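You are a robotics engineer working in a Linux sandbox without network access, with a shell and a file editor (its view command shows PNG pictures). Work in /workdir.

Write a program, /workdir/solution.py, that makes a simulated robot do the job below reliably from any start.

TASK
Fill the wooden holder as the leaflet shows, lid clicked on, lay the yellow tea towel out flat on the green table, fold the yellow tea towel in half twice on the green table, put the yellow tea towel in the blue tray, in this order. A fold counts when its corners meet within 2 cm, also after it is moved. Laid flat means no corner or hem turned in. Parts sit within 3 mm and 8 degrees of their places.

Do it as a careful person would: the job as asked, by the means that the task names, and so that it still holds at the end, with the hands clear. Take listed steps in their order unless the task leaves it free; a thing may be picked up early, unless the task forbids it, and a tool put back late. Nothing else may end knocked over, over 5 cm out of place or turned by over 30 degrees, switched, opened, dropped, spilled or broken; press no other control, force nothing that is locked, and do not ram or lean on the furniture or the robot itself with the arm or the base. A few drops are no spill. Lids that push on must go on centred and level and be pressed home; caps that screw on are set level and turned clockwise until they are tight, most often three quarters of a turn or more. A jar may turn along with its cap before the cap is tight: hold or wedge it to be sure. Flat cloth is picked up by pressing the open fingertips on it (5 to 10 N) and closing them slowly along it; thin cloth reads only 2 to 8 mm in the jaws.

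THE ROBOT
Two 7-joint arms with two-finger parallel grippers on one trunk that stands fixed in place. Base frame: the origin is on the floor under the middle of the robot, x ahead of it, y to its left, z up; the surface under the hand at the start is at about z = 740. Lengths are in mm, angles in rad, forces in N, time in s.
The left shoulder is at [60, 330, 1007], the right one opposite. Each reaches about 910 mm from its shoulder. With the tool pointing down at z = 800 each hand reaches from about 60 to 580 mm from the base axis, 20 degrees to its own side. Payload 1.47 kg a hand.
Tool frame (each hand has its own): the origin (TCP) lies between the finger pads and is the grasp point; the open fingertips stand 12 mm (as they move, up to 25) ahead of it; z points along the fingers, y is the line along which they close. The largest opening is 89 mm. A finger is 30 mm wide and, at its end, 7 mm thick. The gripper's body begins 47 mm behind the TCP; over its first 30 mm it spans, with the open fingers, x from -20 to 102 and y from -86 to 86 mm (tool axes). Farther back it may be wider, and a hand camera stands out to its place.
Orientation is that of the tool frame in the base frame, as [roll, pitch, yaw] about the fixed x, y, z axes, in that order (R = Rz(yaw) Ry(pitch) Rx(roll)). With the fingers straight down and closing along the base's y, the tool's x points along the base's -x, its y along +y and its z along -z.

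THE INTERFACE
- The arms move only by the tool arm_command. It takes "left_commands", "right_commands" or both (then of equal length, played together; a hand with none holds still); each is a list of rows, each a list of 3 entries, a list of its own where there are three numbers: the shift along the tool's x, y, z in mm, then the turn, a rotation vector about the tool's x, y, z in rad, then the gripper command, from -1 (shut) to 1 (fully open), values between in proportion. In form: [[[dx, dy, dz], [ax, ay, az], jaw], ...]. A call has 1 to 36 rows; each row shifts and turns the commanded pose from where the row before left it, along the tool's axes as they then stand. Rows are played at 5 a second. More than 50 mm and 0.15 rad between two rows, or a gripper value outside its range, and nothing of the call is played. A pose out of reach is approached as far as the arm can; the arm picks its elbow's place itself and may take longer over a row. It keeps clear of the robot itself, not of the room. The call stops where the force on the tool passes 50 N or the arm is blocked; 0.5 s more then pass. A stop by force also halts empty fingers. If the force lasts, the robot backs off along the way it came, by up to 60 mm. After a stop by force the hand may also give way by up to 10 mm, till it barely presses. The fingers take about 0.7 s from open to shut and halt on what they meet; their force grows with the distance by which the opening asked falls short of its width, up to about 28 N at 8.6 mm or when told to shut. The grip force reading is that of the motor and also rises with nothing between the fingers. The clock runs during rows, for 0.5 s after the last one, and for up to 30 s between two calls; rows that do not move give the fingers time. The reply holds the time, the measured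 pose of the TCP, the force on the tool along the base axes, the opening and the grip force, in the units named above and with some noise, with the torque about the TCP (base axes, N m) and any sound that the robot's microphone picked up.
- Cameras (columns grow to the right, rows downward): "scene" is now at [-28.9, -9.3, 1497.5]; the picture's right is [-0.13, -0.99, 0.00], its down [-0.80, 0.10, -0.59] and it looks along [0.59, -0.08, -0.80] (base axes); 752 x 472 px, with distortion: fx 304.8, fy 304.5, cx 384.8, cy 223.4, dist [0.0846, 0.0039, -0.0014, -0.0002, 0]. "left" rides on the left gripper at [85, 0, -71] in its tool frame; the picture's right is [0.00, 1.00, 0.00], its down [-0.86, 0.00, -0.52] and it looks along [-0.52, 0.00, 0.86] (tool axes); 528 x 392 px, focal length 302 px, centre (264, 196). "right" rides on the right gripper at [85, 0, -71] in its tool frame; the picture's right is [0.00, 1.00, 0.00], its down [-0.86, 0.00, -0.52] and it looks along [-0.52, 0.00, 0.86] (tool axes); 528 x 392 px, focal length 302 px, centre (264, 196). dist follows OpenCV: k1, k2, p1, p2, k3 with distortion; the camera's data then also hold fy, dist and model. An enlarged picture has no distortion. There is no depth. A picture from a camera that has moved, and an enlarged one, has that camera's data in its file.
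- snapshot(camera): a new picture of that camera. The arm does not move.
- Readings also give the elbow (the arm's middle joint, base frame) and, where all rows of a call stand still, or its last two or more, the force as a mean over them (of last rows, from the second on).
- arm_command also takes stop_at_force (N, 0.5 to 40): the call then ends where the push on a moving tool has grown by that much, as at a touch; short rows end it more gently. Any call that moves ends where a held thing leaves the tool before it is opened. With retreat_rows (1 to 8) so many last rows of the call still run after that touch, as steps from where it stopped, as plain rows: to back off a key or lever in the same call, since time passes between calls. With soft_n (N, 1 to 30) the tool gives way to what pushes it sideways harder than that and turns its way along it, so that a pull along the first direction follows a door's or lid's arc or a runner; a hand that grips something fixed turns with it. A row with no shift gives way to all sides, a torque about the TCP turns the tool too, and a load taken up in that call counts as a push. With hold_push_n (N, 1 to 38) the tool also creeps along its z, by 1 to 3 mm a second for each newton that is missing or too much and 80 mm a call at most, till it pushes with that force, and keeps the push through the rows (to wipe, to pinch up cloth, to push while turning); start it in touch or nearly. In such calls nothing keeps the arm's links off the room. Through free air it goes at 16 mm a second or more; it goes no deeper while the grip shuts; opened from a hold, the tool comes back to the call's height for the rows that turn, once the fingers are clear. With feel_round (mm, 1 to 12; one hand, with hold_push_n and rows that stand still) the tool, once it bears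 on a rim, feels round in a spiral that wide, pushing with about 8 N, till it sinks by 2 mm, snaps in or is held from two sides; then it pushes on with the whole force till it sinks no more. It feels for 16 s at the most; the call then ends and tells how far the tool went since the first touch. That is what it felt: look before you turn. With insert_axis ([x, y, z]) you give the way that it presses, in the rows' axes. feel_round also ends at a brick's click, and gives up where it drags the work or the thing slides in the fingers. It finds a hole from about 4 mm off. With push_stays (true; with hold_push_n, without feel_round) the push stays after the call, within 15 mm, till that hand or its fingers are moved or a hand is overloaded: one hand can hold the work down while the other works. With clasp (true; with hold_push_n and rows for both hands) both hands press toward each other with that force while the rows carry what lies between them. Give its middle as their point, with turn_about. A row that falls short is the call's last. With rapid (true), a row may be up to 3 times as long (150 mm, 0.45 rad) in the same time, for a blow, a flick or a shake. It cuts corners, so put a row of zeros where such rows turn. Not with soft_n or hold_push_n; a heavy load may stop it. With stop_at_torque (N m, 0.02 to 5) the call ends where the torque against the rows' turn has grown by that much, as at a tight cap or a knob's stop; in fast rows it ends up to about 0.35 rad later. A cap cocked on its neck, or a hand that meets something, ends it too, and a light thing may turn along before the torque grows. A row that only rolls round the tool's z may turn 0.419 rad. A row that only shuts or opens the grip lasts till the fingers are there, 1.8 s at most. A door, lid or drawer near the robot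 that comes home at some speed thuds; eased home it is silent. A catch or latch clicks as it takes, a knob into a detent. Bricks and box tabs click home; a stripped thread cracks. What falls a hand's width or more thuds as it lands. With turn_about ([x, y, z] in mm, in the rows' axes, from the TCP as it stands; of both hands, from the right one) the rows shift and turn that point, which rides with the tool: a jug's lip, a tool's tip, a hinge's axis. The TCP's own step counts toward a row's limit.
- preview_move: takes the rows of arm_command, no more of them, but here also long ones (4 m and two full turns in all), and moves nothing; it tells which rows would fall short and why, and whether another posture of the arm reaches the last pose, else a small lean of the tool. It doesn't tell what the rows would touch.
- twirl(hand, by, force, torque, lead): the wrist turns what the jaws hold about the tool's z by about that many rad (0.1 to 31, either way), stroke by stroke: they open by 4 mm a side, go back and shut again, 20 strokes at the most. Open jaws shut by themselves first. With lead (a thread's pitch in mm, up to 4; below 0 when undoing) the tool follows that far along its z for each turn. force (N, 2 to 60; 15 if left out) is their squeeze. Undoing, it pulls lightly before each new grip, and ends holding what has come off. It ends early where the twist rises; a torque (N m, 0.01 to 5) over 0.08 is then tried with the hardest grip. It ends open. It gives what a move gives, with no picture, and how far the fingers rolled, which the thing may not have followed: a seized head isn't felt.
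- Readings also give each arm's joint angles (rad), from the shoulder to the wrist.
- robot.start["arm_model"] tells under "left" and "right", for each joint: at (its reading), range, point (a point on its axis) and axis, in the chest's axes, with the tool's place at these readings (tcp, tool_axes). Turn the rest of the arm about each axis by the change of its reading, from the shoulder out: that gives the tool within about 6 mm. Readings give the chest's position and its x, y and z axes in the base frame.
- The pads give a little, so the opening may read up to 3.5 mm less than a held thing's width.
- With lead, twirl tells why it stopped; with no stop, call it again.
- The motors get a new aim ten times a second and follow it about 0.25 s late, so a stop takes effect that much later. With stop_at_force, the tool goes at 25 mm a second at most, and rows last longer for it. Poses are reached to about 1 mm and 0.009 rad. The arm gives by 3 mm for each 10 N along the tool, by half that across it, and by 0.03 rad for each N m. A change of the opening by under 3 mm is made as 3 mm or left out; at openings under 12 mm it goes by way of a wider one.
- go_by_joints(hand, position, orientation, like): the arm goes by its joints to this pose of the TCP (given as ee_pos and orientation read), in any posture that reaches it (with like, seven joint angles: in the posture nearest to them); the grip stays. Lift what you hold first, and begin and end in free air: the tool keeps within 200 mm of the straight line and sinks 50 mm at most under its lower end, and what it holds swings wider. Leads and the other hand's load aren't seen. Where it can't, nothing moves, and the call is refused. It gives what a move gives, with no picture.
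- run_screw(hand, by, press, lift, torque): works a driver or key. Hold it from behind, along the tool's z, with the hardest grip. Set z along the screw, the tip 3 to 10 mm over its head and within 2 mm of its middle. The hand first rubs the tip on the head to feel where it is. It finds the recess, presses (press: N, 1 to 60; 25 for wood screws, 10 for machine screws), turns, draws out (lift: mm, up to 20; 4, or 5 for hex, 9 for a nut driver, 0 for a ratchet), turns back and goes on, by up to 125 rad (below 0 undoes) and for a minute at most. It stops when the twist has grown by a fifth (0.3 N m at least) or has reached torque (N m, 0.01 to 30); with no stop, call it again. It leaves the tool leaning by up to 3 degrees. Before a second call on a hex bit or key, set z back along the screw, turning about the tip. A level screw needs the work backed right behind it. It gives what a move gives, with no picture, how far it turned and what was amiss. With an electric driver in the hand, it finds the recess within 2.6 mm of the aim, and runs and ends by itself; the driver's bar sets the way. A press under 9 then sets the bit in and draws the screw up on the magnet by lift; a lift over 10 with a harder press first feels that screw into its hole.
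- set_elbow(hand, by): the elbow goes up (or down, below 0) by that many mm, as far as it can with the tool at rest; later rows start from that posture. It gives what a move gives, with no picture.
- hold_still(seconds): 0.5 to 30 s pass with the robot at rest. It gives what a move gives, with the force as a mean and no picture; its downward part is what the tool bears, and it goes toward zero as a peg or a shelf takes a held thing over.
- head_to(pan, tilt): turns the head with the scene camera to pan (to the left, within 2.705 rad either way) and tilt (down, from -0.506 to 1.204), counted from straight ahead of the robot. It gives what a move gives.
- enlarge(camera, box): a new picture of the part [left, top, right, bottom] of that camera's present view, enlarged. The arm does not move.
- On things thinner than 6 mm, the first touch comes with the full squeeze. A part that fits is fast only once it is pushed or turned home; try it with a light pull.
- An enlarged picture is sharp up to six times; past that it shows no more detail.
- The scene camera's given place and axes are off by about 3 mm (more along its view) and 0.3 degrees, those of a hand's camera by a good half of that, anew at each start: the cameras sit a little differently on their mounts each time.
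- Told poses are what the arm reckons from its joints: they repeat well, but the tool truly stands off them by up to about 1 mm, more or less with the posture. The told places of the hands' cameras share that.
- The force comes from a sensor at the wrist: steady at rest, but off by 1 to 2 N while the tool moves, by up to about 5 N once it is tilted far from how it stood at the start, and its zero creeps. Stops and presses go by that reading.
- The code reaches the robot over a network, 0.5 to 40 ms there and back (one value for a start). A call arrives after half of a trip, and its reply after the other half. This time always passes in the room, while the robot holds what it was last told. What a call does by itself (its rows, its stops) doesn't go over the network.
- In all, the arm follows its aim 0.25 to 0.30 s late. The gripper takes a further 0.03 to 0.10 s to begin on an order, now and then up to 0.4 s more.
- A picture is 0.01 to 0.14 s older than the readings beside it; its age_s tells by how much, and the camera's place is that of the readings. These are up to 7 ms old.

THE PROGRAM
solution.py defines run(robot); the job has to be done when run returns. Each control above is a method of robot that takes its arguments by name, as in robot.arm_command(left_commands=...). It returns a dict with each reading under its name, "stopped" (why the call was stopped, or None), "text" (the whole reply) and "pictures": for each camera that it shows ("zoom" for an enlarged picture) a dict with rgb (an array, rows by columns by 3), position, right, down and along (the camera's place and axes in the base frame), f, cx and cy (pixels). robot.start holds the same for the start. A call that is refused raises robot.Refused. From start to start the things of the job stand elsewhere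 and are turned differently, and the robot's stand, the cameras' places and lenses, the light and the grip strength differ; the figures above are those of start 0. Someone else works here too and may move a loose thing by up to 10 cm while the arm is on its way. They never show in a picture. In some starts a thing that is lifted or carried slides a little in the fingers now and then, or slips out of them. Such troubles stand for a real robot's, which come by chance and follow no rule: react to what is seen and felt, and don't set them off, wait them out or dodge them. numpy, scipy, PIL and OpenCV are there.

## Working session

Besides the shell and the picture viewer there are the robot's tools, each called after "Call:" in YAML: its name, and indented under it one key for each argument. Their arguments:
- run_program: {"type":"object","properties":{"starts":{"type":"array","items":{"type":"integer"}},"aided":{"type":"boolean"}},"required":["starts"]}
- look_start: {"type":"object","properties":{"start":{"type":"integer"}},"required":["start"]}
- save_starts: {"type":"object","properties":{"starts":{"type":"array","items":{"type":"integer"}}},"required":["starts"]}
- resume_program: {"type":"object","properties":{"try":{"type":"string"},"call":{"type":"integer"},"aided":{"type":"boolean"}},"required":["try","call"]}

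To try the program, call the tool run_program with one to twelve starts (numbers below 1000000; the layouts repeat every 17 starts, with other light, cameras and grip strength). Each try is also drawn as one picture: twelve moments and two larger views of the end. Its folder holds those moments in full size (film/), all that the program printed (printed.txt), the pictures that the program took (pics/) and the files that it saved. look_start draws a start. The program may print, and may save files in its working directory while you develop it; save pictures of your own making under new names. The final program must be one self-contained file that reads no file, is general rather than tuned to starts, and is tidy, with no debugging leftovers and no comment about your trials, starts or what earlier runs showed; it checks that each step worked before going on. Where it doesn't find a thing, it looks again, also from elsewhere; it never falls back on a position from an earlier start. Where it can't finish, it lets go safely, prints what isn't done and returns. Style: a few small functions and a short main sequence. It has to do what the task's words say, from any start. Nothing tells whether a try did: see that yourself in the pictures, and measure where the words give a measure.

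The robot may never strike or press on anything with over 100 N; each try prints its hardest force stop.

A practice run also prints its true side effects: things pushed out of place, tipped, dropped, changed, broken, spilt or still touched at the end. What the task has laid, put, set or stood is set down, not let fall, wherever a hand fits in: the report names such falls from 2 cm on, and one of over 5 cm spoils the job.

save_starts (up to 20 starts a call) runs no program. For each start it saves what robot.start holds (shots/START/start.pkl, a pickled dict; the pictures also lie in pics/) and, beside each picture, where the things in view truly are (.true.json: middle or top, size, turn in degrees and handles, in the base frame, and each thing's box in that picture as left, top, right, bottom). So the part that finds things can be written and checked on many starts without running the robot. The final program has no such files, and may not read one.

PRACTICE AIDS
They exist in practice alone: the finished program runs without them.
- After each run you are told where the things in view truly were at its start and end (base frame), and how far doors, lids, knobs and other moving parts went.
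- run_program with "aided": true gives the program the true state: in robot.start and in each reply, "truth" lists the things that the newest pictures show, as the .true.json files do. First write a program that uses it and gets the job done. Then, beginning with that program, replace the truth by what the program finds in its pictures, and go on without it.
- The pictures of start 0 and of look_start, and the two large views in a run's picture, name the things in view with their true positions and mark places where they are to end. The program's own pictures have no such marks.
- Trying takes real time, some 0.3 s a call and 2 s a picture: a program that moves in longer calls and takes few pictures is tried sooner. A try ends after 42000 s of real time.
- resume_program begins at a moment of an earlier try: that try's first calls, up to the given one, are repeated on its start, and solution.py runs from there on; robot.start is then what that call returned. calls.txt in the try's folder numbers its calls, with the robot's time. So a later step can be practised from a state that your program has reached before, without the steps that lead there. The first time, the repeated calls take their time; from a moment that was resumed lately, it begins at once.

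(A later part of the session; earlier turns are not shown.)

Call:
run_program:
  starts: [17,18,19,20,21,22,24,25,27,29,31,33]
  aided: true

```text
start 17: the program ran to its end; ended at 634 s after 435 calls; force stops 0; side effects: none; picture: runs/026_start17/film.png
truly, at the start (base frame, mm): wooden holder middle [677.0, 350.0, 769.0], turned 92.0 degrees; large pastry ring middle [560.0, 301.0, 748.0], turned 103.0 degrees; medium pastry ring middle [438.0, 254.0, 748.0], turned -90.0 degrees; small pastry ring middle [553.0, 500.0, 748.0], turned -46.0 degrees; tiny pastry ring middle [488.0, 334.0, 748.0], turned 146.0 degrees; round cake stamp middle [470.0, 419.0, 765.0], turned -35.0 degrees; square cake stamp middle [625.0, 127.0, 765.0], turned 79.0 degrees; triangular cake stamp middle [478.0, 477.0, 765.0], turned 80.0 degrees; oblong cake stamp middle [435.0, 347.0, 765.0], turned 64.0 degrees; dye pot middle [578.0, 381.0, 755.0], turned -71.0 degrees; dye pot lid middle [553.0, 166.0, 746.0], turned 74.0 degrees; yellow tea towel middle [661.0, -109.0, 762.0], its own corners [[556.0, -128.0, 741.0], [653.0, -205.0, 741.0], [801.0, -85.0, 741.0], [674.0, 2.0, 766.0]], 20% lying open; green table top [715.0, -50.0, 740.0], turned -90.0 degrees; tray top [600.0, -458.0, 744.0], turned -82.0 degrees
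truly, at the end (base frame, mm): wooden holder middle [677.0, 350.0, 769.0], turned 91.0 degrees; yellow tea towel middle [462.0, -120.0, 745.0], its own corners [[626.0, -10.0, 746.0], [364.0, 135.0, 747.0], [608.0, -222.0, 741.0], [408.0, -378.0, 741.0]], 54% lying open; green table top [715.0, -50.0, 740.0], turned -90.0 degrees; tray top [600.0, -458.0, 744.0], turned -82.0 degrees; blue tray middle [600.0, -458.0, 752.0], turned -82.0 degrees
the towel is not folded and in the tray

start 18: the program ran to its end; ended at 981 s after 580 calls; force stops 0; side effects: none; picture: runs/026_start18/film.png
truly, at the start (base frame, mm): wooden holder middle [656.0, 262.0, 769.0], turned -85.0 degrees; large pastry ring middle [509.0, 341.0, 748.0], turned -175.0 degrees; medium pastry ring middle [394.0, 537.0, 748.0], turned 17.0 degrees; small pastry ring middle [486.0, 130.0, 748.0], turned 95.0 degrees; tiny pastry ring middle [547.0, 470.0, 748.0], turned 55.0 degrees; round cake stamp middle [461.0, 425.0, 765.0], turned 66.0 degrees; square cake stamp middle [559.0, 185.0, 765.0], turned 27.0 degrees; triangular cake stamp middle [427.0, 334.0, 765.0], turned -67.0 degrees; oblong cake stamp middle [418.0, 231.0, 765.0], turned 119.0 degrees; dye pot middle [356.0, 446.0, 755.0], turned 173.0 degrees; dye pot lid middle [505.0, 551.0, 746.0], turned 38.0 degrees; yellow tea towel middle [574.0, -36.0, 758.0], its own corners [[475.0, -41.0, 741.0], [525.0, -146.0, 755.0], [757.0, 0.0, 741.0], [674.0, 132.0, 743.0]], 32% lying open; green table top [665.0, 0.0, 740.0], turned -90.0 degrees; tray top [617.0, -296.0, 744.0], turned -106.0 degrees; blue tray middle [617.0, -296.0, 752.0], turned -106.0 degrees
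truly, at the end (base frame, mm): wooden holder middle [655.0, 262.0, 769.0], turned -85.0 degrees; large pastry ring middle [649.0, 341.0, 766.0], turned -85.0 degrees; medium pastry ring middle [648.0, 340.0, 776.0], turned -13.0 degrees; small pastry ring middle [648.0, 340.0, 786.0], turned 121.0 degrees; tiny pastry ring middle [649.0, 340.0, 796.0], turned 39.0 degrees; round cake stamp middle [629.0, 279.0, 775.0], turned 59.0 degrees; square cake stamp middle [678.0, 282.0, 775.0], turned 5.0 degrees; triangular cake stamp middle [636.0, 227.0, 775.0], turned -85.0 degrees; oblong cake stamp middle [684.0, 230.0, 775.0], turned 95.0 degrees; dye pot middle [662.0, 175.0, 765.0], turned 156.0 degrees; dye pot lid middle [662.0, 175.0, 781.0], turned 17.0 degrees; yellow tea towel middle [418.0, 4.0, 750.0], its own corners [[549.0, -33.0, 741.0], [592.0, -86.0, 741.0], [383.0, -121.0, 760.0], [421.0, 101.0, 755.0]], 39% lying open; green table top [665.0, 0.0, 740.0], turned -90.0 degrees; tray top [617.0, -296.0, 744.0], turned -106.0 degrees
the towel is not folded and in the tray

start 19: the program ran to its end; ended at 920 s after 536 calls; force stops 0; side effects: none; picture: runs/026_start19/film.png
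truly, at the start (base frame, mm): wooden holder middle [687.0, 314.0, 769.0], turned -99.0 degrees; large pastry ring middle [475.0, 295.0, 748.0], turned 10.0 degrees; medium pastry ring middle [542.0, 523.0, 748.0], turned 18.0 degrees; small pastry ring middle [546.0, 115.0, 748.0], turned -160.0 degrees; tiny pastry ring middle [547.0, 214.0, 748.0], turned 79.0 degrees; round cake stamp middle [638.0, 472.0, 765.0], turned 109.0 degrees; square cake stamp middle [575.0, 409.0, 765.0], turned -58.0 degrees; triangular cake stamp middle [462.0, 562.0, 765.0], turned -26.0 degrees; oblong cake stamp middle [518.0, 374.0, 765.0], turned -89.0 degrees; dye pot middle [405.0, 73.0, 755.0], turned 179.0 degrees; dye pot lid middle [450.0, 388.0, 746.0], turned -165.0 degrees; yellow tea towel middle [530.0, -25.0, 760.0], its own corners [[450.0, -92.0, 741.0], [601.0, -119.0, 745.0], [663.0, 38.0, 741.0], [505.0, 100.0, 741.0]], 25% lying open; green table top [715.0, 0.0, 740.0], turned -90.0 degrees; tray top [595.0, -363.0, 744.0], turned -114.0 degrees; blue tray middle [595.0, -363.0, 752.0], turned -114.0 degrees
truly, at the end (base frame, mm): wooden holder middle [686.0, 314.0, 769.0], turned -99.0 degrees; large pastry ring middle [697.0, 392.0, 766.0], turned 20.0 degrees; medium pastry ring middle [697.0, 390.0, 776.0], turned 1.0 degrees; small pastry ring middle [698.0, 391.0, 786.0], turned 125.0 degrees; tiny pastry ring middle [697.0, 390.0, 796.0], turned 97.0 degrees; round cake stamp middle [663.0, 336.0, 775.0], turned 87.0 degrees; square cake stamp middle [713.0, 328.0, 775.0], turned -99.0 degrees; triangular cake stamp middle [658.0, 284.0, 775.0], turned -98.0 degrees; oblong cake stamp middle [706.0, 276.0, 775.0], turned -99.0 degrees; dye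 pot middle [672.0, 228.0, 765.0], turned -152.0 degrees; dye pot lid middle [672.0, 228.0, 781.0], turned 178.0 degrees; yellow tea towel middle [444.0, -88.0, 752.0], its own corners [[459.0, 149.0, 741.0], [399.0, -9.0, 749.0], [412.0, -192.0, 757.0], [508.0, -130.0, 747.0]], 24% lying open; green table top [715.0, 0.0, 740.0], turned -90.0 degrees; tray top [595.0, -363.0, 744.0], turned -114.0 degrees
the towel is not folded and in the tray

start 20: the program ran to its end; ended at 961 s after 534 calls; force stops 1, the hardest at 65 N; side effects: none; picture: runs/026_start20/film.png
truly, at the start (base frame, mm): wooden holder middle [616.0, 383.0, 769.0], turned -88.0 degrees; large pastry ring middle [535.0, 178.0, 748.0], turned 67.0 degrees; medium pastry ring middle [455.0, 448.0, 748.0], turned 98.0 degrees; small pastry ring middle [446.0, 347.0, 748.0], turned -110.0 degrees; tiny pastry ring middle [418.0, 45.0, 748.0], turned -39.0 degrees; round cake stamp middle [367.0, 176.0, 765.0], turned 137.0 degrees; square cake stamp middle [359.0, 238.0, 765.0], turned -94.0 degrees; triangular cake stamp middle [361.0, 501.0, 765.0], turned 8.0 degrees; oblong cake stamp middle [356.0, 353.0, 765.0], turned 80.0 degrees; dye pot middle [342.0, 431.0, 755.0], turned -58.0 degrees; dye pot lid middle [288.0, 270.0, 746.0], turned -104.0 degrees; yellow tea towel middle [490.0, -31.0, 759.0], its own corners [[401.0, -83.0, 741.0], [493.0, -152.0, 749.0], [631.0, 34.0, 741.0], [475.0, 99.0, 741.0]], 27% lying open; green table top [615.0, -50.0, 740.0], turned -90.0 degrees; tray top [488.0, -502.0, 744.0], turned -84.0 degrees; holder leaflet middle [810.0, 294.0, 873.0], turned -83.0 degrees
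truly, at the end (base frame, mm): wooden holder middle [616.0, 383.0, 769.0], turned -87.0 degrees; large pastry ring middle [613.0, 462.0, 766.0], turned 98.0 degrees; medium pastry ring middle [613.0, 462.0, 776.0], turned 95.0 degrees; small pastry ring middle [613.0, 462.0, 786.0], turned -99.0 degrees; tiny pastry ring middle [613.0, 461.0, 796.0], turned 13.0 degrees; round cake stamp middle [591.0, 400.0, 775.0], turned 167.0 degrees; square cake stamp middle [641.0, 403.0, 775.0], turned -87.0 degrees; triangular cake stamp middle [588.0, 351.0, 775.0], turned 33.0 degrees; oblong cake stamp middle [643.0, 350.0, 775.0], turned 92.0 degrees; dye pot middle [619.0, 297.0, 765.0], turned -75.0 degrees; dye pot lid middle [619.0, 297.0, 781.0], turned -87.0 degrees; yellow tea towel middle [525.0, -98.0, 745.0], its own corners [[751.0, -233.0, 759.0], [749.0, 27.0, 741.0], [302.0, 51.0, 741.0], [309.0, -198.0, 741.0]], 81% lying open; green table top [615.0, -50.0, 740.0], turned -90.0 degrees; tray top [488.0, -502.0, 744.0], turned -84.0 degrees; blue tray middle [488.0, -502.0, 752.0], turned -84.0 degrees
the towel is not folded and in the tray

start 21: the program ran to its end; ended at 248 s after 194 calls; force stops 0; side effects: none; picture: runs/026_start21/film.png
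truly, at the start (base frame, mm): wooden holder middle [765.0, 327.0, 769.0], turned -93.0 degrees; large pastry ring middle [594.0, 322.0, 748.0], turned -74.0 degrees; medium pastry ring middle [524.0, 179.0, 748.0], turned -94.0 degrees; small pastry ring middle [561.0, 510.0, 748.0], turned 23.0 degrees; tiny pastry ring middle [485.0, 248.0, 748.0], turned 26.0 degrees; round cake stamp middle [583.0, 433.0, 765.0], turned 172.0 degrees; square cake stamp middle [667.0, 309.0, 765.0], turned -38.0 degrees; triangular cake stamp middle [490.0, 520.0, 765.0], turned 100.0 degrees; oblong cake stamp middle [728.0, 510.0, 765.0], turned -168.0 degrees; dye pot middle [591.0, 163.0, 755.0], turned 86.0 degrees; dye pot lid middle [473.0, 441.0, 746.0], turned 11.0 degrees; yellow tea towel middle [622.0, -20.0, 759.0], its own corners [[523.0, -49.0, 741.0], [606.0, -118.0, 741.0], [767.0, 27.0, 741.0], [594.0, 87.0, 741.0]], 26% lying open; green table top [765.0, 0.0, 740.0], turned -90.0 degrees; tray top [620.0, -292.0, 744.0], turned -108.0 degrees
truly, at the end (base frame, mm): wooden holder middle [765.0, 327.0, 769.0], turned -92.0 degrees; large pastry ring middle [768.0, 406.0, 766.0], turned -68.0 degrees; medium pastry ring middle [768.0, 405.0, 776.0], turned -71.0 degrees; small pastry ring middle [768.0, 404.0, 786.0], turned 15.0 degrees; tiny pastry ring middle [768.0, 404.0, 796.0], turned 42.0 degrees; round cake stamp middle [741.0, 346.0, 775.0], turned 163.0 degrees; square cake stamp middle [790.0, 344.0, 775.0], turned -3.0 degrees; triangular cake stamp middle [735.0, 297.0, 775.0], turned 27.0 degrees; oblong cake stamp middle [728.0, 510.0, 765.0], turned -168.0 degrees; dye pot middle [591.0, 163.0, 755.0], turned 86.0 degrees; dye pot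 lid middle [473.0, 441.0, 746.0], turned 11.0 degrees; yellow tea towel middle [622.0, -20.0, 759.0], its own corners [[523.0, -49.0, 741.0], [606.0, -118.0, 741.0], [767.0, 27.0, 741.0], [594.0, 87.0, 741.0]], 26% lying open; green table top [765.0, 0.0, 740.0], turned -90.0 degrees; tray top [620.0, -292.0, 744.0], turned -108.0 degrees; holder leaflet middle [978.0, 348.0, 873.0], turned -86.0 degrees
the oblong stamp is not in the holder

start 22: the program ran to its end; ended at 1114 s after 683 calls; force stops 0; side effects: none; picture: runs/026_start22/film.png
truly, at the start (base frame, mm): wooden holder middle [706.0, 272.0, 769.0], turned 99.0 degrees; large pastry ring middle [528.0, 387.0, 748.0], turned 176.0 degrees; medium pastry ring middle [651.0, 471.0, 748.0], turned 173.0 degrees; small pastry ring middle [582.0, 307.0, 748.0], turned -101.0 degrees; tiny pastry ring middle [450.0, 218.0, 748.0], turned 157.0 degrees; round cake stamp middle [514.0, 96.0, 765.0], turned -100.0 degrees; square cake stamp middle [575.0, 144.0, 765.0], turned 46.0 degrees; triangular cake stamp middle [581.0, 561.0, 765.0], turned 177.0 degrees; oblong cake stamp middle [516.0, 255.0, 765.0], turned -97.0 degrees; dye pot middle [493.0, 536.0, 755.0], turned 156.0 degrees; dye pot lid middle [470.0, 466.0, 746.0], turned -72.0 degrees; yellow tea towel middle [628.0, -58.0, 761.0], its own corners [[529.0, -99.0, 741.0], [639.0, -159.0, 757.0], [762.0, 2.0, 741.0], [639.0, 66.0, 741.0]], 24% lying open; green table top [765.0, 0.0, 740.0], turned -90.0 degrees; tray top [744.0, -426.0, 744.0], turned -87.0 degrees
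truly, at the end (base frame, mm): wooden holder middle [699.0, 275.0, 769.0], turned 97.0 degrees; large pastry ring middle [708.0, 198.0, 766.0], turned 164.0 degrees; medium pastry ring middle [709.0, 198.0, 776.0], turned 146.0 degrees; small pastry ring middle [707.0, 197.0, 786.0], turned -113.0 degrees; tiny pastry ring middle [708.0, 198.0, 796.0], turned 170.0 degrees; round cake stamp middle [726.0, 260.0, 775.0], turned -67.0 degrees; square cake stamp middle [677.0, 255.0, 775.0], turned 97.0 degrees; triangular cake stamp middle [718.0, 312.0, 775.0], turned 96.0 degrees; oblong cake stamp middle [670.0, 306.0, 775.0], turned -83.0 degrees; dye pot middle [690.0, 362.0, 765.0], turned 137.0 degrees; dye pot lid middle [690.0, 362.0, 781.0], turned -85.0 degrees; yellow tea towel middle [800.0, -55.0, 751.0], its own corners [[876.0, -230.0, 747.0], [865.0, -162.0, 741.0], [600.0, 79.0, 743.0], [854.0, 123.0, 744.0]], 45% lying open; green table top [765.0, 0.0, 740.0], turned -90.0 degrees; tray top [744.0, -426.0, 744.0], turned -87.0 degrees
the towel is not folded and in the tray

start 24: the program ran to its end; ended at 788 s after 486 calls; force stops 0; side effects: none; picture: runs/026_start24/film.png
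truly, at the start (base frame, mm): wooden holder middle [655.0, 288.0, 769.0], turned -87.0 degrees; large pastry ring middle [518.0, 339.0, 748.0], turned -12.0 degrees; medium pastry ring middle [620.0, 485.0, 748.0], turned -125.0 degrees; small pastry ring middle [537.0, 260.0, 748.0], turned 1.0 degrees; tiny pastry ring middle [466.0, 82.0, 748.0], turned -48.0 degrees; round cake stamp middle [461.0, 535.0, 765.0], turned 40.0 degrees; square cake stamp middle [398.0, 301.0, 765.0], turned 178.0 degrees; triangular cake stamp middle [429.0, 451.0, 765.0], turned 13.0 degrees; oblong cake stamp middle [399.0, 365.0, 765.0], turned 41.0 degrees; dye pot middle [366.0, 153.0, 755.0], turned 34.0 degrees; dye pot lid middle [506.0, 171.0, 746.0], turned -120.0 degrees; yellow tea towel middle [587.0, -55.0, 759.0], its own corners [[485.0, -65.0, 741.0], [556.0, -154.0, 770.0], [728.0, -47.0, 741.0], [652.0, 78.0, 741.0]], 26% lying open; green table top [665.0, 0.0, 740.0], turned -90.0 degrees; tray top [534.0, -362.0, 744.0], turned -99.0 degrees; blue tray middle [534.0, -362.0, 752.0], turned -99.0 degrees
truly, at the end (base frame, mm): wooden holder middle [655.0, 288.0, 769.0], turned -87.0 degrees; large pastry ring middle [651.0, 367.0, 766.0], turned -10.0 degrees; medium pastry ring middle [650.0, 366.0, 776.0], turned -138.0 degrees; small pastry ring middle [651.0, 366.0, 786.0], turned 13.0 degrees; tiny pastry ring middle [650.0, 366.0, 796.0], turned -13.0 degrees; round cake stamp middle [629.0, 305.0, 775.0], turned 16.0 degrees; square cake stamp middle [679.0, 307.0, 775.0], turned -177.0 degrees; triangular cake stamp middle [627.0, 258.0, 775.0], turned 33.0 degrees; oblong cake stamp middle [682.0, 256.0, 775.0], turned 93.0 degrees; dye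 pot middle [660.0, 202.0, 765.0], turned 66.0 degrees; dye pot lid middle [660.0, 202.0, 781.0], turned -98.0 degrees; yellow tea towel middle [343.0, -56.0, 754.0], its own corners [[398.0, -114.0, 741.0], [310.0, -115.0, 638.0], [410.0, 63.0, 741.0], [415.0, -46.0, 741.0]], 18% lying open; green table top [665.0, 0.0, 740.0], turned -90.0 degrees; blue tray middle [534.0, -362.0, 752.0], turned -99.0 degrees
the towel is not folded and in the tray

start 25: the program ran to its end; ended at 588 s after 393 calls; force stops 0; side effects: ms towel is still touched; picture: runs/026_start25/film.png
truly, at the start (base frame, mm): wooden holder middle [565.0, 370.0, 769.0], turned -90.0 degrees; large pastry ring middle [379.0, 271.0, 748.0], turned 50.0 degrees; medium pastry ring middle [356.0, 401.0, 748.0], turned -91.0 degrees; small pastry ring middle [365.0, 555.0, 748.0], turned -169.0 degrees; tiny pastry ring middle [476.0, 177.0, 748.0], turned 175.0 degrees; round cake stamp middle [469.0, 481.0, 765.0], turned 125.0 degrees; square cake stamp middle [653.0, 383.0, 765.0], turned 33.0 degrees; triangular cake stamp middle [411.0, 473.0, 765.0], turned 47.0 degrees; oblong cake stamp middle [473.0, 260.0, 765.0], turned 93.0 degrees; dye pot middle [347.0, 135.0, 755.0], turned 138.0 degrees; dye pot lid middle [292.0, 378.0, 746.0], turned -77.0 degrees; yellow tea towel middle [497.0, 26.0, 760.0], its own corners [[402.0, -21.0, 741.0], [492.0, -75.0, 741.0], [636.0, 61.0, 741.0], [470.0, 130.0, 741.0]], 26% lying open; green table top [615.0, 0.0, 740.0], turned -90.0 degrees; tray top [496.0, -304.0, 744.0], turned -82.0 degrees; holder leaflet middle [818.0, 354.0, 873.0], turned -83.0 degrees; blue tray middle [496.0, -304.0, 752.0], turned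 -82.0 degrees
truly, at the end (base frame, mm): wooden holder middle [564.0, 370.0, 769.0], turned -89.0 degrees; large pastry ring middle [562.0, 448.0, 766.0], turned 69.0 degrees; medium pastry ring middle [563.0, 448.0, 776.0], turned -90.0 degrees; small pastry ring middle [563.0, 448.0, 786.0], turned 169.0 degrees; tiny pastry ring middle [562.0, 448.0, 796.0], turned -133.0 degrees; round cake stamp middle [538.0, 387.0, 775.0], turned 105.0 degrees; square cake stamp middle [588.0, 388.0, 775.0], turned 1.0 degrees; triangular cake stamp middle [535.0, 338.0, 775.0], turned 31.0 degrees; oblong cake stamp middle [589.0, 335.0, 775.0], turned 91.0 degrees; dye pot middle [564.0, 283.0, 765.0], turned 172.0 degrees; dye pot lid middle [564.0, 283.0, 781.0], turned -88.0 degrees; yellow tea towel middle [116.0, 58.0, 717.0], its own corners [[119.0, 49.0, 783.0], [30.0, -66.0, 753.0], [141.0, 91.0, 550.0], [180.0, 148.0, 606.0]], 14% lying open; green table top [615.0, 0.0, 740.0], turned -90.0 degrees; tray top [496.0, -304.0, 744.0], turned -82.0 degrees; blue tray middle [496.0, -304.0, 752.0], turned -82.0 degrees
the towel is nowhere to be seen

start 27: the program ran to its end; ended at 983 s after 578 calls; force stops 0; side effects: none; picture: runs/026_start27/film.png
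truly, at the start (base frame, mm): wooden holder middle [767.0, 304.0, 769.0], turned -89.0 degrees; large pastry ring middle [685.0, 87.0, 748.0], turned -65.0 degrees; medium pastry ring middle [553.0, 75.0, 748.0], turned 56.0 degrees; small pastry ring middle [632.0, 283.0, 748.0], turned -10.0 degrees; tiny pastry ring middle [460.0, 15.0, 748.0], turned -58.0 degrees; round cake stamp middle [613.0, 360.0, 765.0], turned -69.0 degrees; square cake stamp middle [530.0, 313.0, 765.0], turned 70.0 degrees; triangular cake stamp middle [458.0, 381.0, 765.0], turned 121.0 degrees; oblong cake stamp middle [526.0, 242.0, 765.0], turned -163.0 degrees; dye pot middle [459.0, 300.0, 755.0], turned -99.0 degrees; dye pot lid middle [606.0, 428.0, 746.0], turned 73.0 degrees; yellow tea towel middle [652.0, -126.0, 760.0], its own corners [[578.0, -207.0, 741.0], [672.0, -240.0, 741.0], [771.0, -30.0, 741.0], [622.0, 39.0, 741.0]], 30% lying open; green table top [765.0, -100.0, 740.0], turned -90.0 degrees; tray top [668.0, -534.0, 744.0], turned -95.0 degrees
truly, at the end (base frame, mm): wooden holder middle [767.0, 304.0, 769.0], turned -89.0 degrees; large pastry ring middle [766.0, 381.0, 766.0], turned -5.0 degrees; medium pastry ring middle [766.0, 381.0, 776.0], turned 87.0 degrees; small pastry ring middle [765.0, 381.0, 786.0], turned -1.0 degrees; tiny pastry ring middle [766.0, 381.0, 796.0], turned -16.0 degrees; round cake stamp middle [742.0, 321.0, 775.0], turned -71.0 degrees; square cake stamp middle [792.0, 322.0, 775.0], turned 91.0 degrees; triangular cake stamp middle [740.0, 266.0, 775.0], turned 151.0 degrees; oblong cake stamp middle [793.0, 270.0, 775.0], turned -89.0 degrees; dye pot middle [768.0, 217.0, 765.0], turned -94.0 degrees; dye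 pot lid middle [768.0, 217.0, 781.0], turned 64.0 degrees; yellow tea towel middle [545.0, -152.0, 748.0], its own corners [[492.0, -296.0, 741.0], [497.0, -11.0, 757.0], [724.0, -31.0, 741.0], [724.0, -199.0, 748.0]], 50% lying open; green table top [765.0, -100.0, 740.0], turned -90.0 degrees; tray top [668.0, -534.0, 744.0], turned -95.0 degrees
the towel is not folded and in the tray

start 29: the program ran to its end; ended at 371 s after 273 calls; force stops 0; side effects: none; picture: runs/026_start29/film.png
truly, at the start (base frame, mm): wooden holder middle [622.0, 407.0, 769.0], turned -92.0 degrees; large pastry ring middle [601.0, 165.0, 748.0], turned -37.0 degrees; medium pastry ring middle [486.0, 443.0, 748.0], turned 132.0 degrees; small pastry ring middle [409.0, 252.0, 748.0], turned 3.0 degrees; tiny pastry ring middle [369.0, 382.0, 748.0], turned 63.0 degrees; round cake stamp middle [550.0, 249.0, 765.0], turned -3.0 degrees; square cake stamp middle [477.0, 322.0, 765.0], turned -129.0 degrees; triangular cake stamp middle [412.0, 483.0, 765.0], turned -152.0 degrees; oblong cake stamp middle [480.0, 149.0, 765.0], turned -132.0 degrees; dye pot middle [407.0, 105.0, 755.0], turned -101.0 degrees; dye pot lid middle [496.0, 236.0, 746.0], turned 88.0 degrees; yellow tea towel middle [550.0, -89.0, 760.0], its own corners [[467.0, -149.0, 741.0], [586.0, -192.0, 764.0], [685.0, -18.0, 747.0], [508.0, 10.0, 741.0]], 23% lying open; green table top [665.0, -50.0, 740.0], turned -90.0 degrees; tray top [630.0, -363.0, 744.0], turned -73.0 degrees; blue tray middle [630.0, -363.0, 752.0], turned -73.0 degrees
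truly, at the end (base frame, mm): wooden holder middle [622.0, 407.0, 769.0], turned -92.0 degrees; large pastry ring middle [625.0, 485.0, 766.0], turned -5.0 degrees; medium pastry ring middle [624.0, 486.0, 776.0], turned 133.0 degrees; small pastry ring middle [625.0, 485.0, 786.0], turned 30.0 degrees; tiny pastry ring middle [625.0, 485.0, 796.0], turned 71.0 degrees; round cake stamp middle [598.0, 426.0, 775.0], turned -1.0 degrees; square cake stamp middle [648.0, 425.0, 775.0], turned -92.0 degrees; triangular cake stamp middle [591.0, 371.0, 775.0], turned 148.0 degrees; oblong cake stamp middle [646.0, 372.0, 775.0], turned -92.0 degrees; dye pot middle [618.0, 321.0, 765.0], turned -71.0 degrees; dye pot lid middle [618.0, 321.0, 781.0], turned 98.0 degrees; yellow tea towel middle [321.0, 70.0, 652.0], its own corners [[262.0, 119.0, 442.0], [282.0, 21.0, 467.0], [353.0, 165.0, 756.0], [322.0, 94.0, 763.0]], 13% lying open; green table top [665.0, -50.0, 740.0], turned -90.0 degrees; tray top [630.0, -363.0, 744.0], turned -73.0 degrees
the towel is out of reach

start 31: the program ran to its end; ended at 901 s after 563 calls; force stops 1, the hardest at 52 N; side effects: none; picture: runs/026_start31/film.png
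truly, at the start (base frame, mm): wooden holder middle [684.0, 386.0, 769.0], turned -90.0 degrees; large pastry ring middle [432.0, 34.0, 748.0], turned 30.0 degrees; medium pastry ring middle [626.0, 139.0, 748.0], turned -53.0 degrees; small pastry ring middle [415.0, 147.0, 748.0], turned 141.0 degrees; tiny pastry ring middle [561.0, 416.0, 748.0], turned -170.0 degrees; round cake stamp middle [550.0, 490.0, 765.0], turned 56.0 degrees; square cake stamp middle [518.0, 170.0, 765.0], turned -93.0 degrees; triangular cake stamp middle [391.0, 252.0, 765.0], turned -90.0 degrees; oblong cake stamp middle [559.0, 268.0, 765.0], turned -130.0 degrees; dye pot middle [585.0, 345.0, 755.0], turned 0.0 degrees; dye pot lid middle [483.0, 286.0, 746.0], turned 12.0 degrees; yellow tea towel middle [629.0, -91.0, 760.0], its own corners [[531.0, -128.0, 741.0], [621.0, -206.0, 754.0], [764.0, -40.0, 741.0], [644.0, 44.0, 741.0]], 26% lying open; green table top [715.0, -50.0, 740.0], turned -90.0 degrees; tray top [555.0, -425.0, 744.0], turned -89.0 degrees; holder leaflet middle [905.0, 294.0, 873.0], turned -86.0 degrees; blue tray middle [555.0, -425.0, 752.0], turned -89.0 degrees
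truly, at the end (base frame, mm): wooden holder middle [684.0, 386.0, 769.0], turned -90.0 degrees; large pastry ring middle [685.0, 464.0, 766.0], turned 81.0 degrees; medium pastry ring middle [684.0, 463.0, 776.0], turned -22.0 degrees; small pastry ring middle [684.0, 464.0, 786.0], turned -180.0 degrees; tiny pastry ring middle [684.0, 465.0, 796.0], turned -167.0 degrees; round cake stamp middle [658.0, 404.0, 775.0], turned 37.0 degrees; square cake stamp middle [709.0, 404.0, 775.0], turned -91.0 degrees; triangular cake stamp middle [661.0, 352.0, 775.0], turned -91.0 degrees; oblong cake stamp middle [709.0, 352.0, 775.0], turned -90.0 degrees; dye pot middle [683.0, 299.0, 765.0], turned -1.0 degrees; dye pot lid middle [683.0, 299.0, 781.0], turned 17.0 degrees; yellow tea towel middle [424.0, -122.0, 752.0], its own corners [[374.0, -287.0, 767.0], [436.0, -248.0, 750.0], [400.0, 117.0, 741.0], [462.0, 87.0, 746.0]], 33% lying open; green table top [715.0, -50.0, 740.0], turned -90.0 degrees; tray top [555.0, -425.0, 744.0], turned -89.0 degrees; blue tray middle [555.0, -425.0, 752.0], turned -89.0 degrees
the towel is not folded and in the tray

start 33: the program ran to its end; ended at 979 s after 539 calls; force stops 0; side effects: none; picture: runs/026_start33/film.png
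truly, at the start (base frame, mm): wooden holder middle [707.0, 356.0, 769.0], turned -97.0 degrees; large pastry ring middle [561.0, 255.0, 748.0], turned -70.0 degrees; medium pastry ring middle [583.0, 447.0, 748.0], turned -109.0 degrees; small pastry ring middle [453.0, 281.0, 748.0], turned 175.0 degrees; tiny pastry ring middle [424.0, 167.0, 748.0], turned 103.0 degrees; round cake stamp middle [609.0, 371.0, 765.0], turned 58.0 degrees; square cake stamp middle [564.0, 133.0, 765.0], turned -41.0 degrees; triangular cake stamp middle [406.0, 380.0, 765.0], turned -37.0 degrees; oblong cake stamp middle [518.0, 44.0, 765.0], turned 32.0 degrees; dye pot middle [484.0, 376.0, 755.0], turned -169.0 degrees; dye pot lid middle [445.0, 447.0, 746.0], turned -149.0 degrees; yellow tea towel middle [658.0, -111.0, 760.0], its own corners [[556.0, -107.0, 741.0], [625.0, -204.0, 741.0], [804.0, -104.0, 741.0], [702.0, -9.0, 741.0]], 25% lying open; tray top [692.0, -394.0, 744.0], turned -74.0 degrees
truly, at the end (base frame, mm): wooden holder middle [705.0, 356.0, 769.0], turned -96.0 degrees; large pastry ring middle [714.0, 434.0, 766.0], turned -51.0 degrees; medium pastry ring middle [713.0, 434.0, 776.0], turned -113.0 degrees; small pastry ring middle [713.0, 434.0, 786.0], turned -168.0 degrees; tiny pastry ring middle [713.0, 433.0, 796.0], turned 132.0 degrees; round cake stamp middle [681.0, 377.0, 775.0], turned 48.0 degrees; square cake stamp middle [733.0, 371.0, 775.0], turned -6.0 degrees; triangular cake stamp middle [679.0, 324.0, 775.0], turned -96.0 degrees; oblong cake stamp middle [726.0, 320.0, 775.0], turned 85.0 degrees; dye pot middle [697.0, 270.0, 765.0], turned 179.0 degrees; dye pot lid middle [697.0, 270.0, 781.0], turned -175.0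 degrees; yellow tea towel middle [495.0, -108.0, 747.0], its own corners [[594.0, -202.0, 743.0], [678.0, 21.0, 749.0], [473.0, -25.0, 742.0], [463.0, -224.0, 746.0]], 60% lying open; green table top [715.0, -50.0, 740.0], turned -90.0 degrees; tray top [692.0, -401.0, 744.0], turned -76.0 degrees
the towel is not folded and in the tray
```

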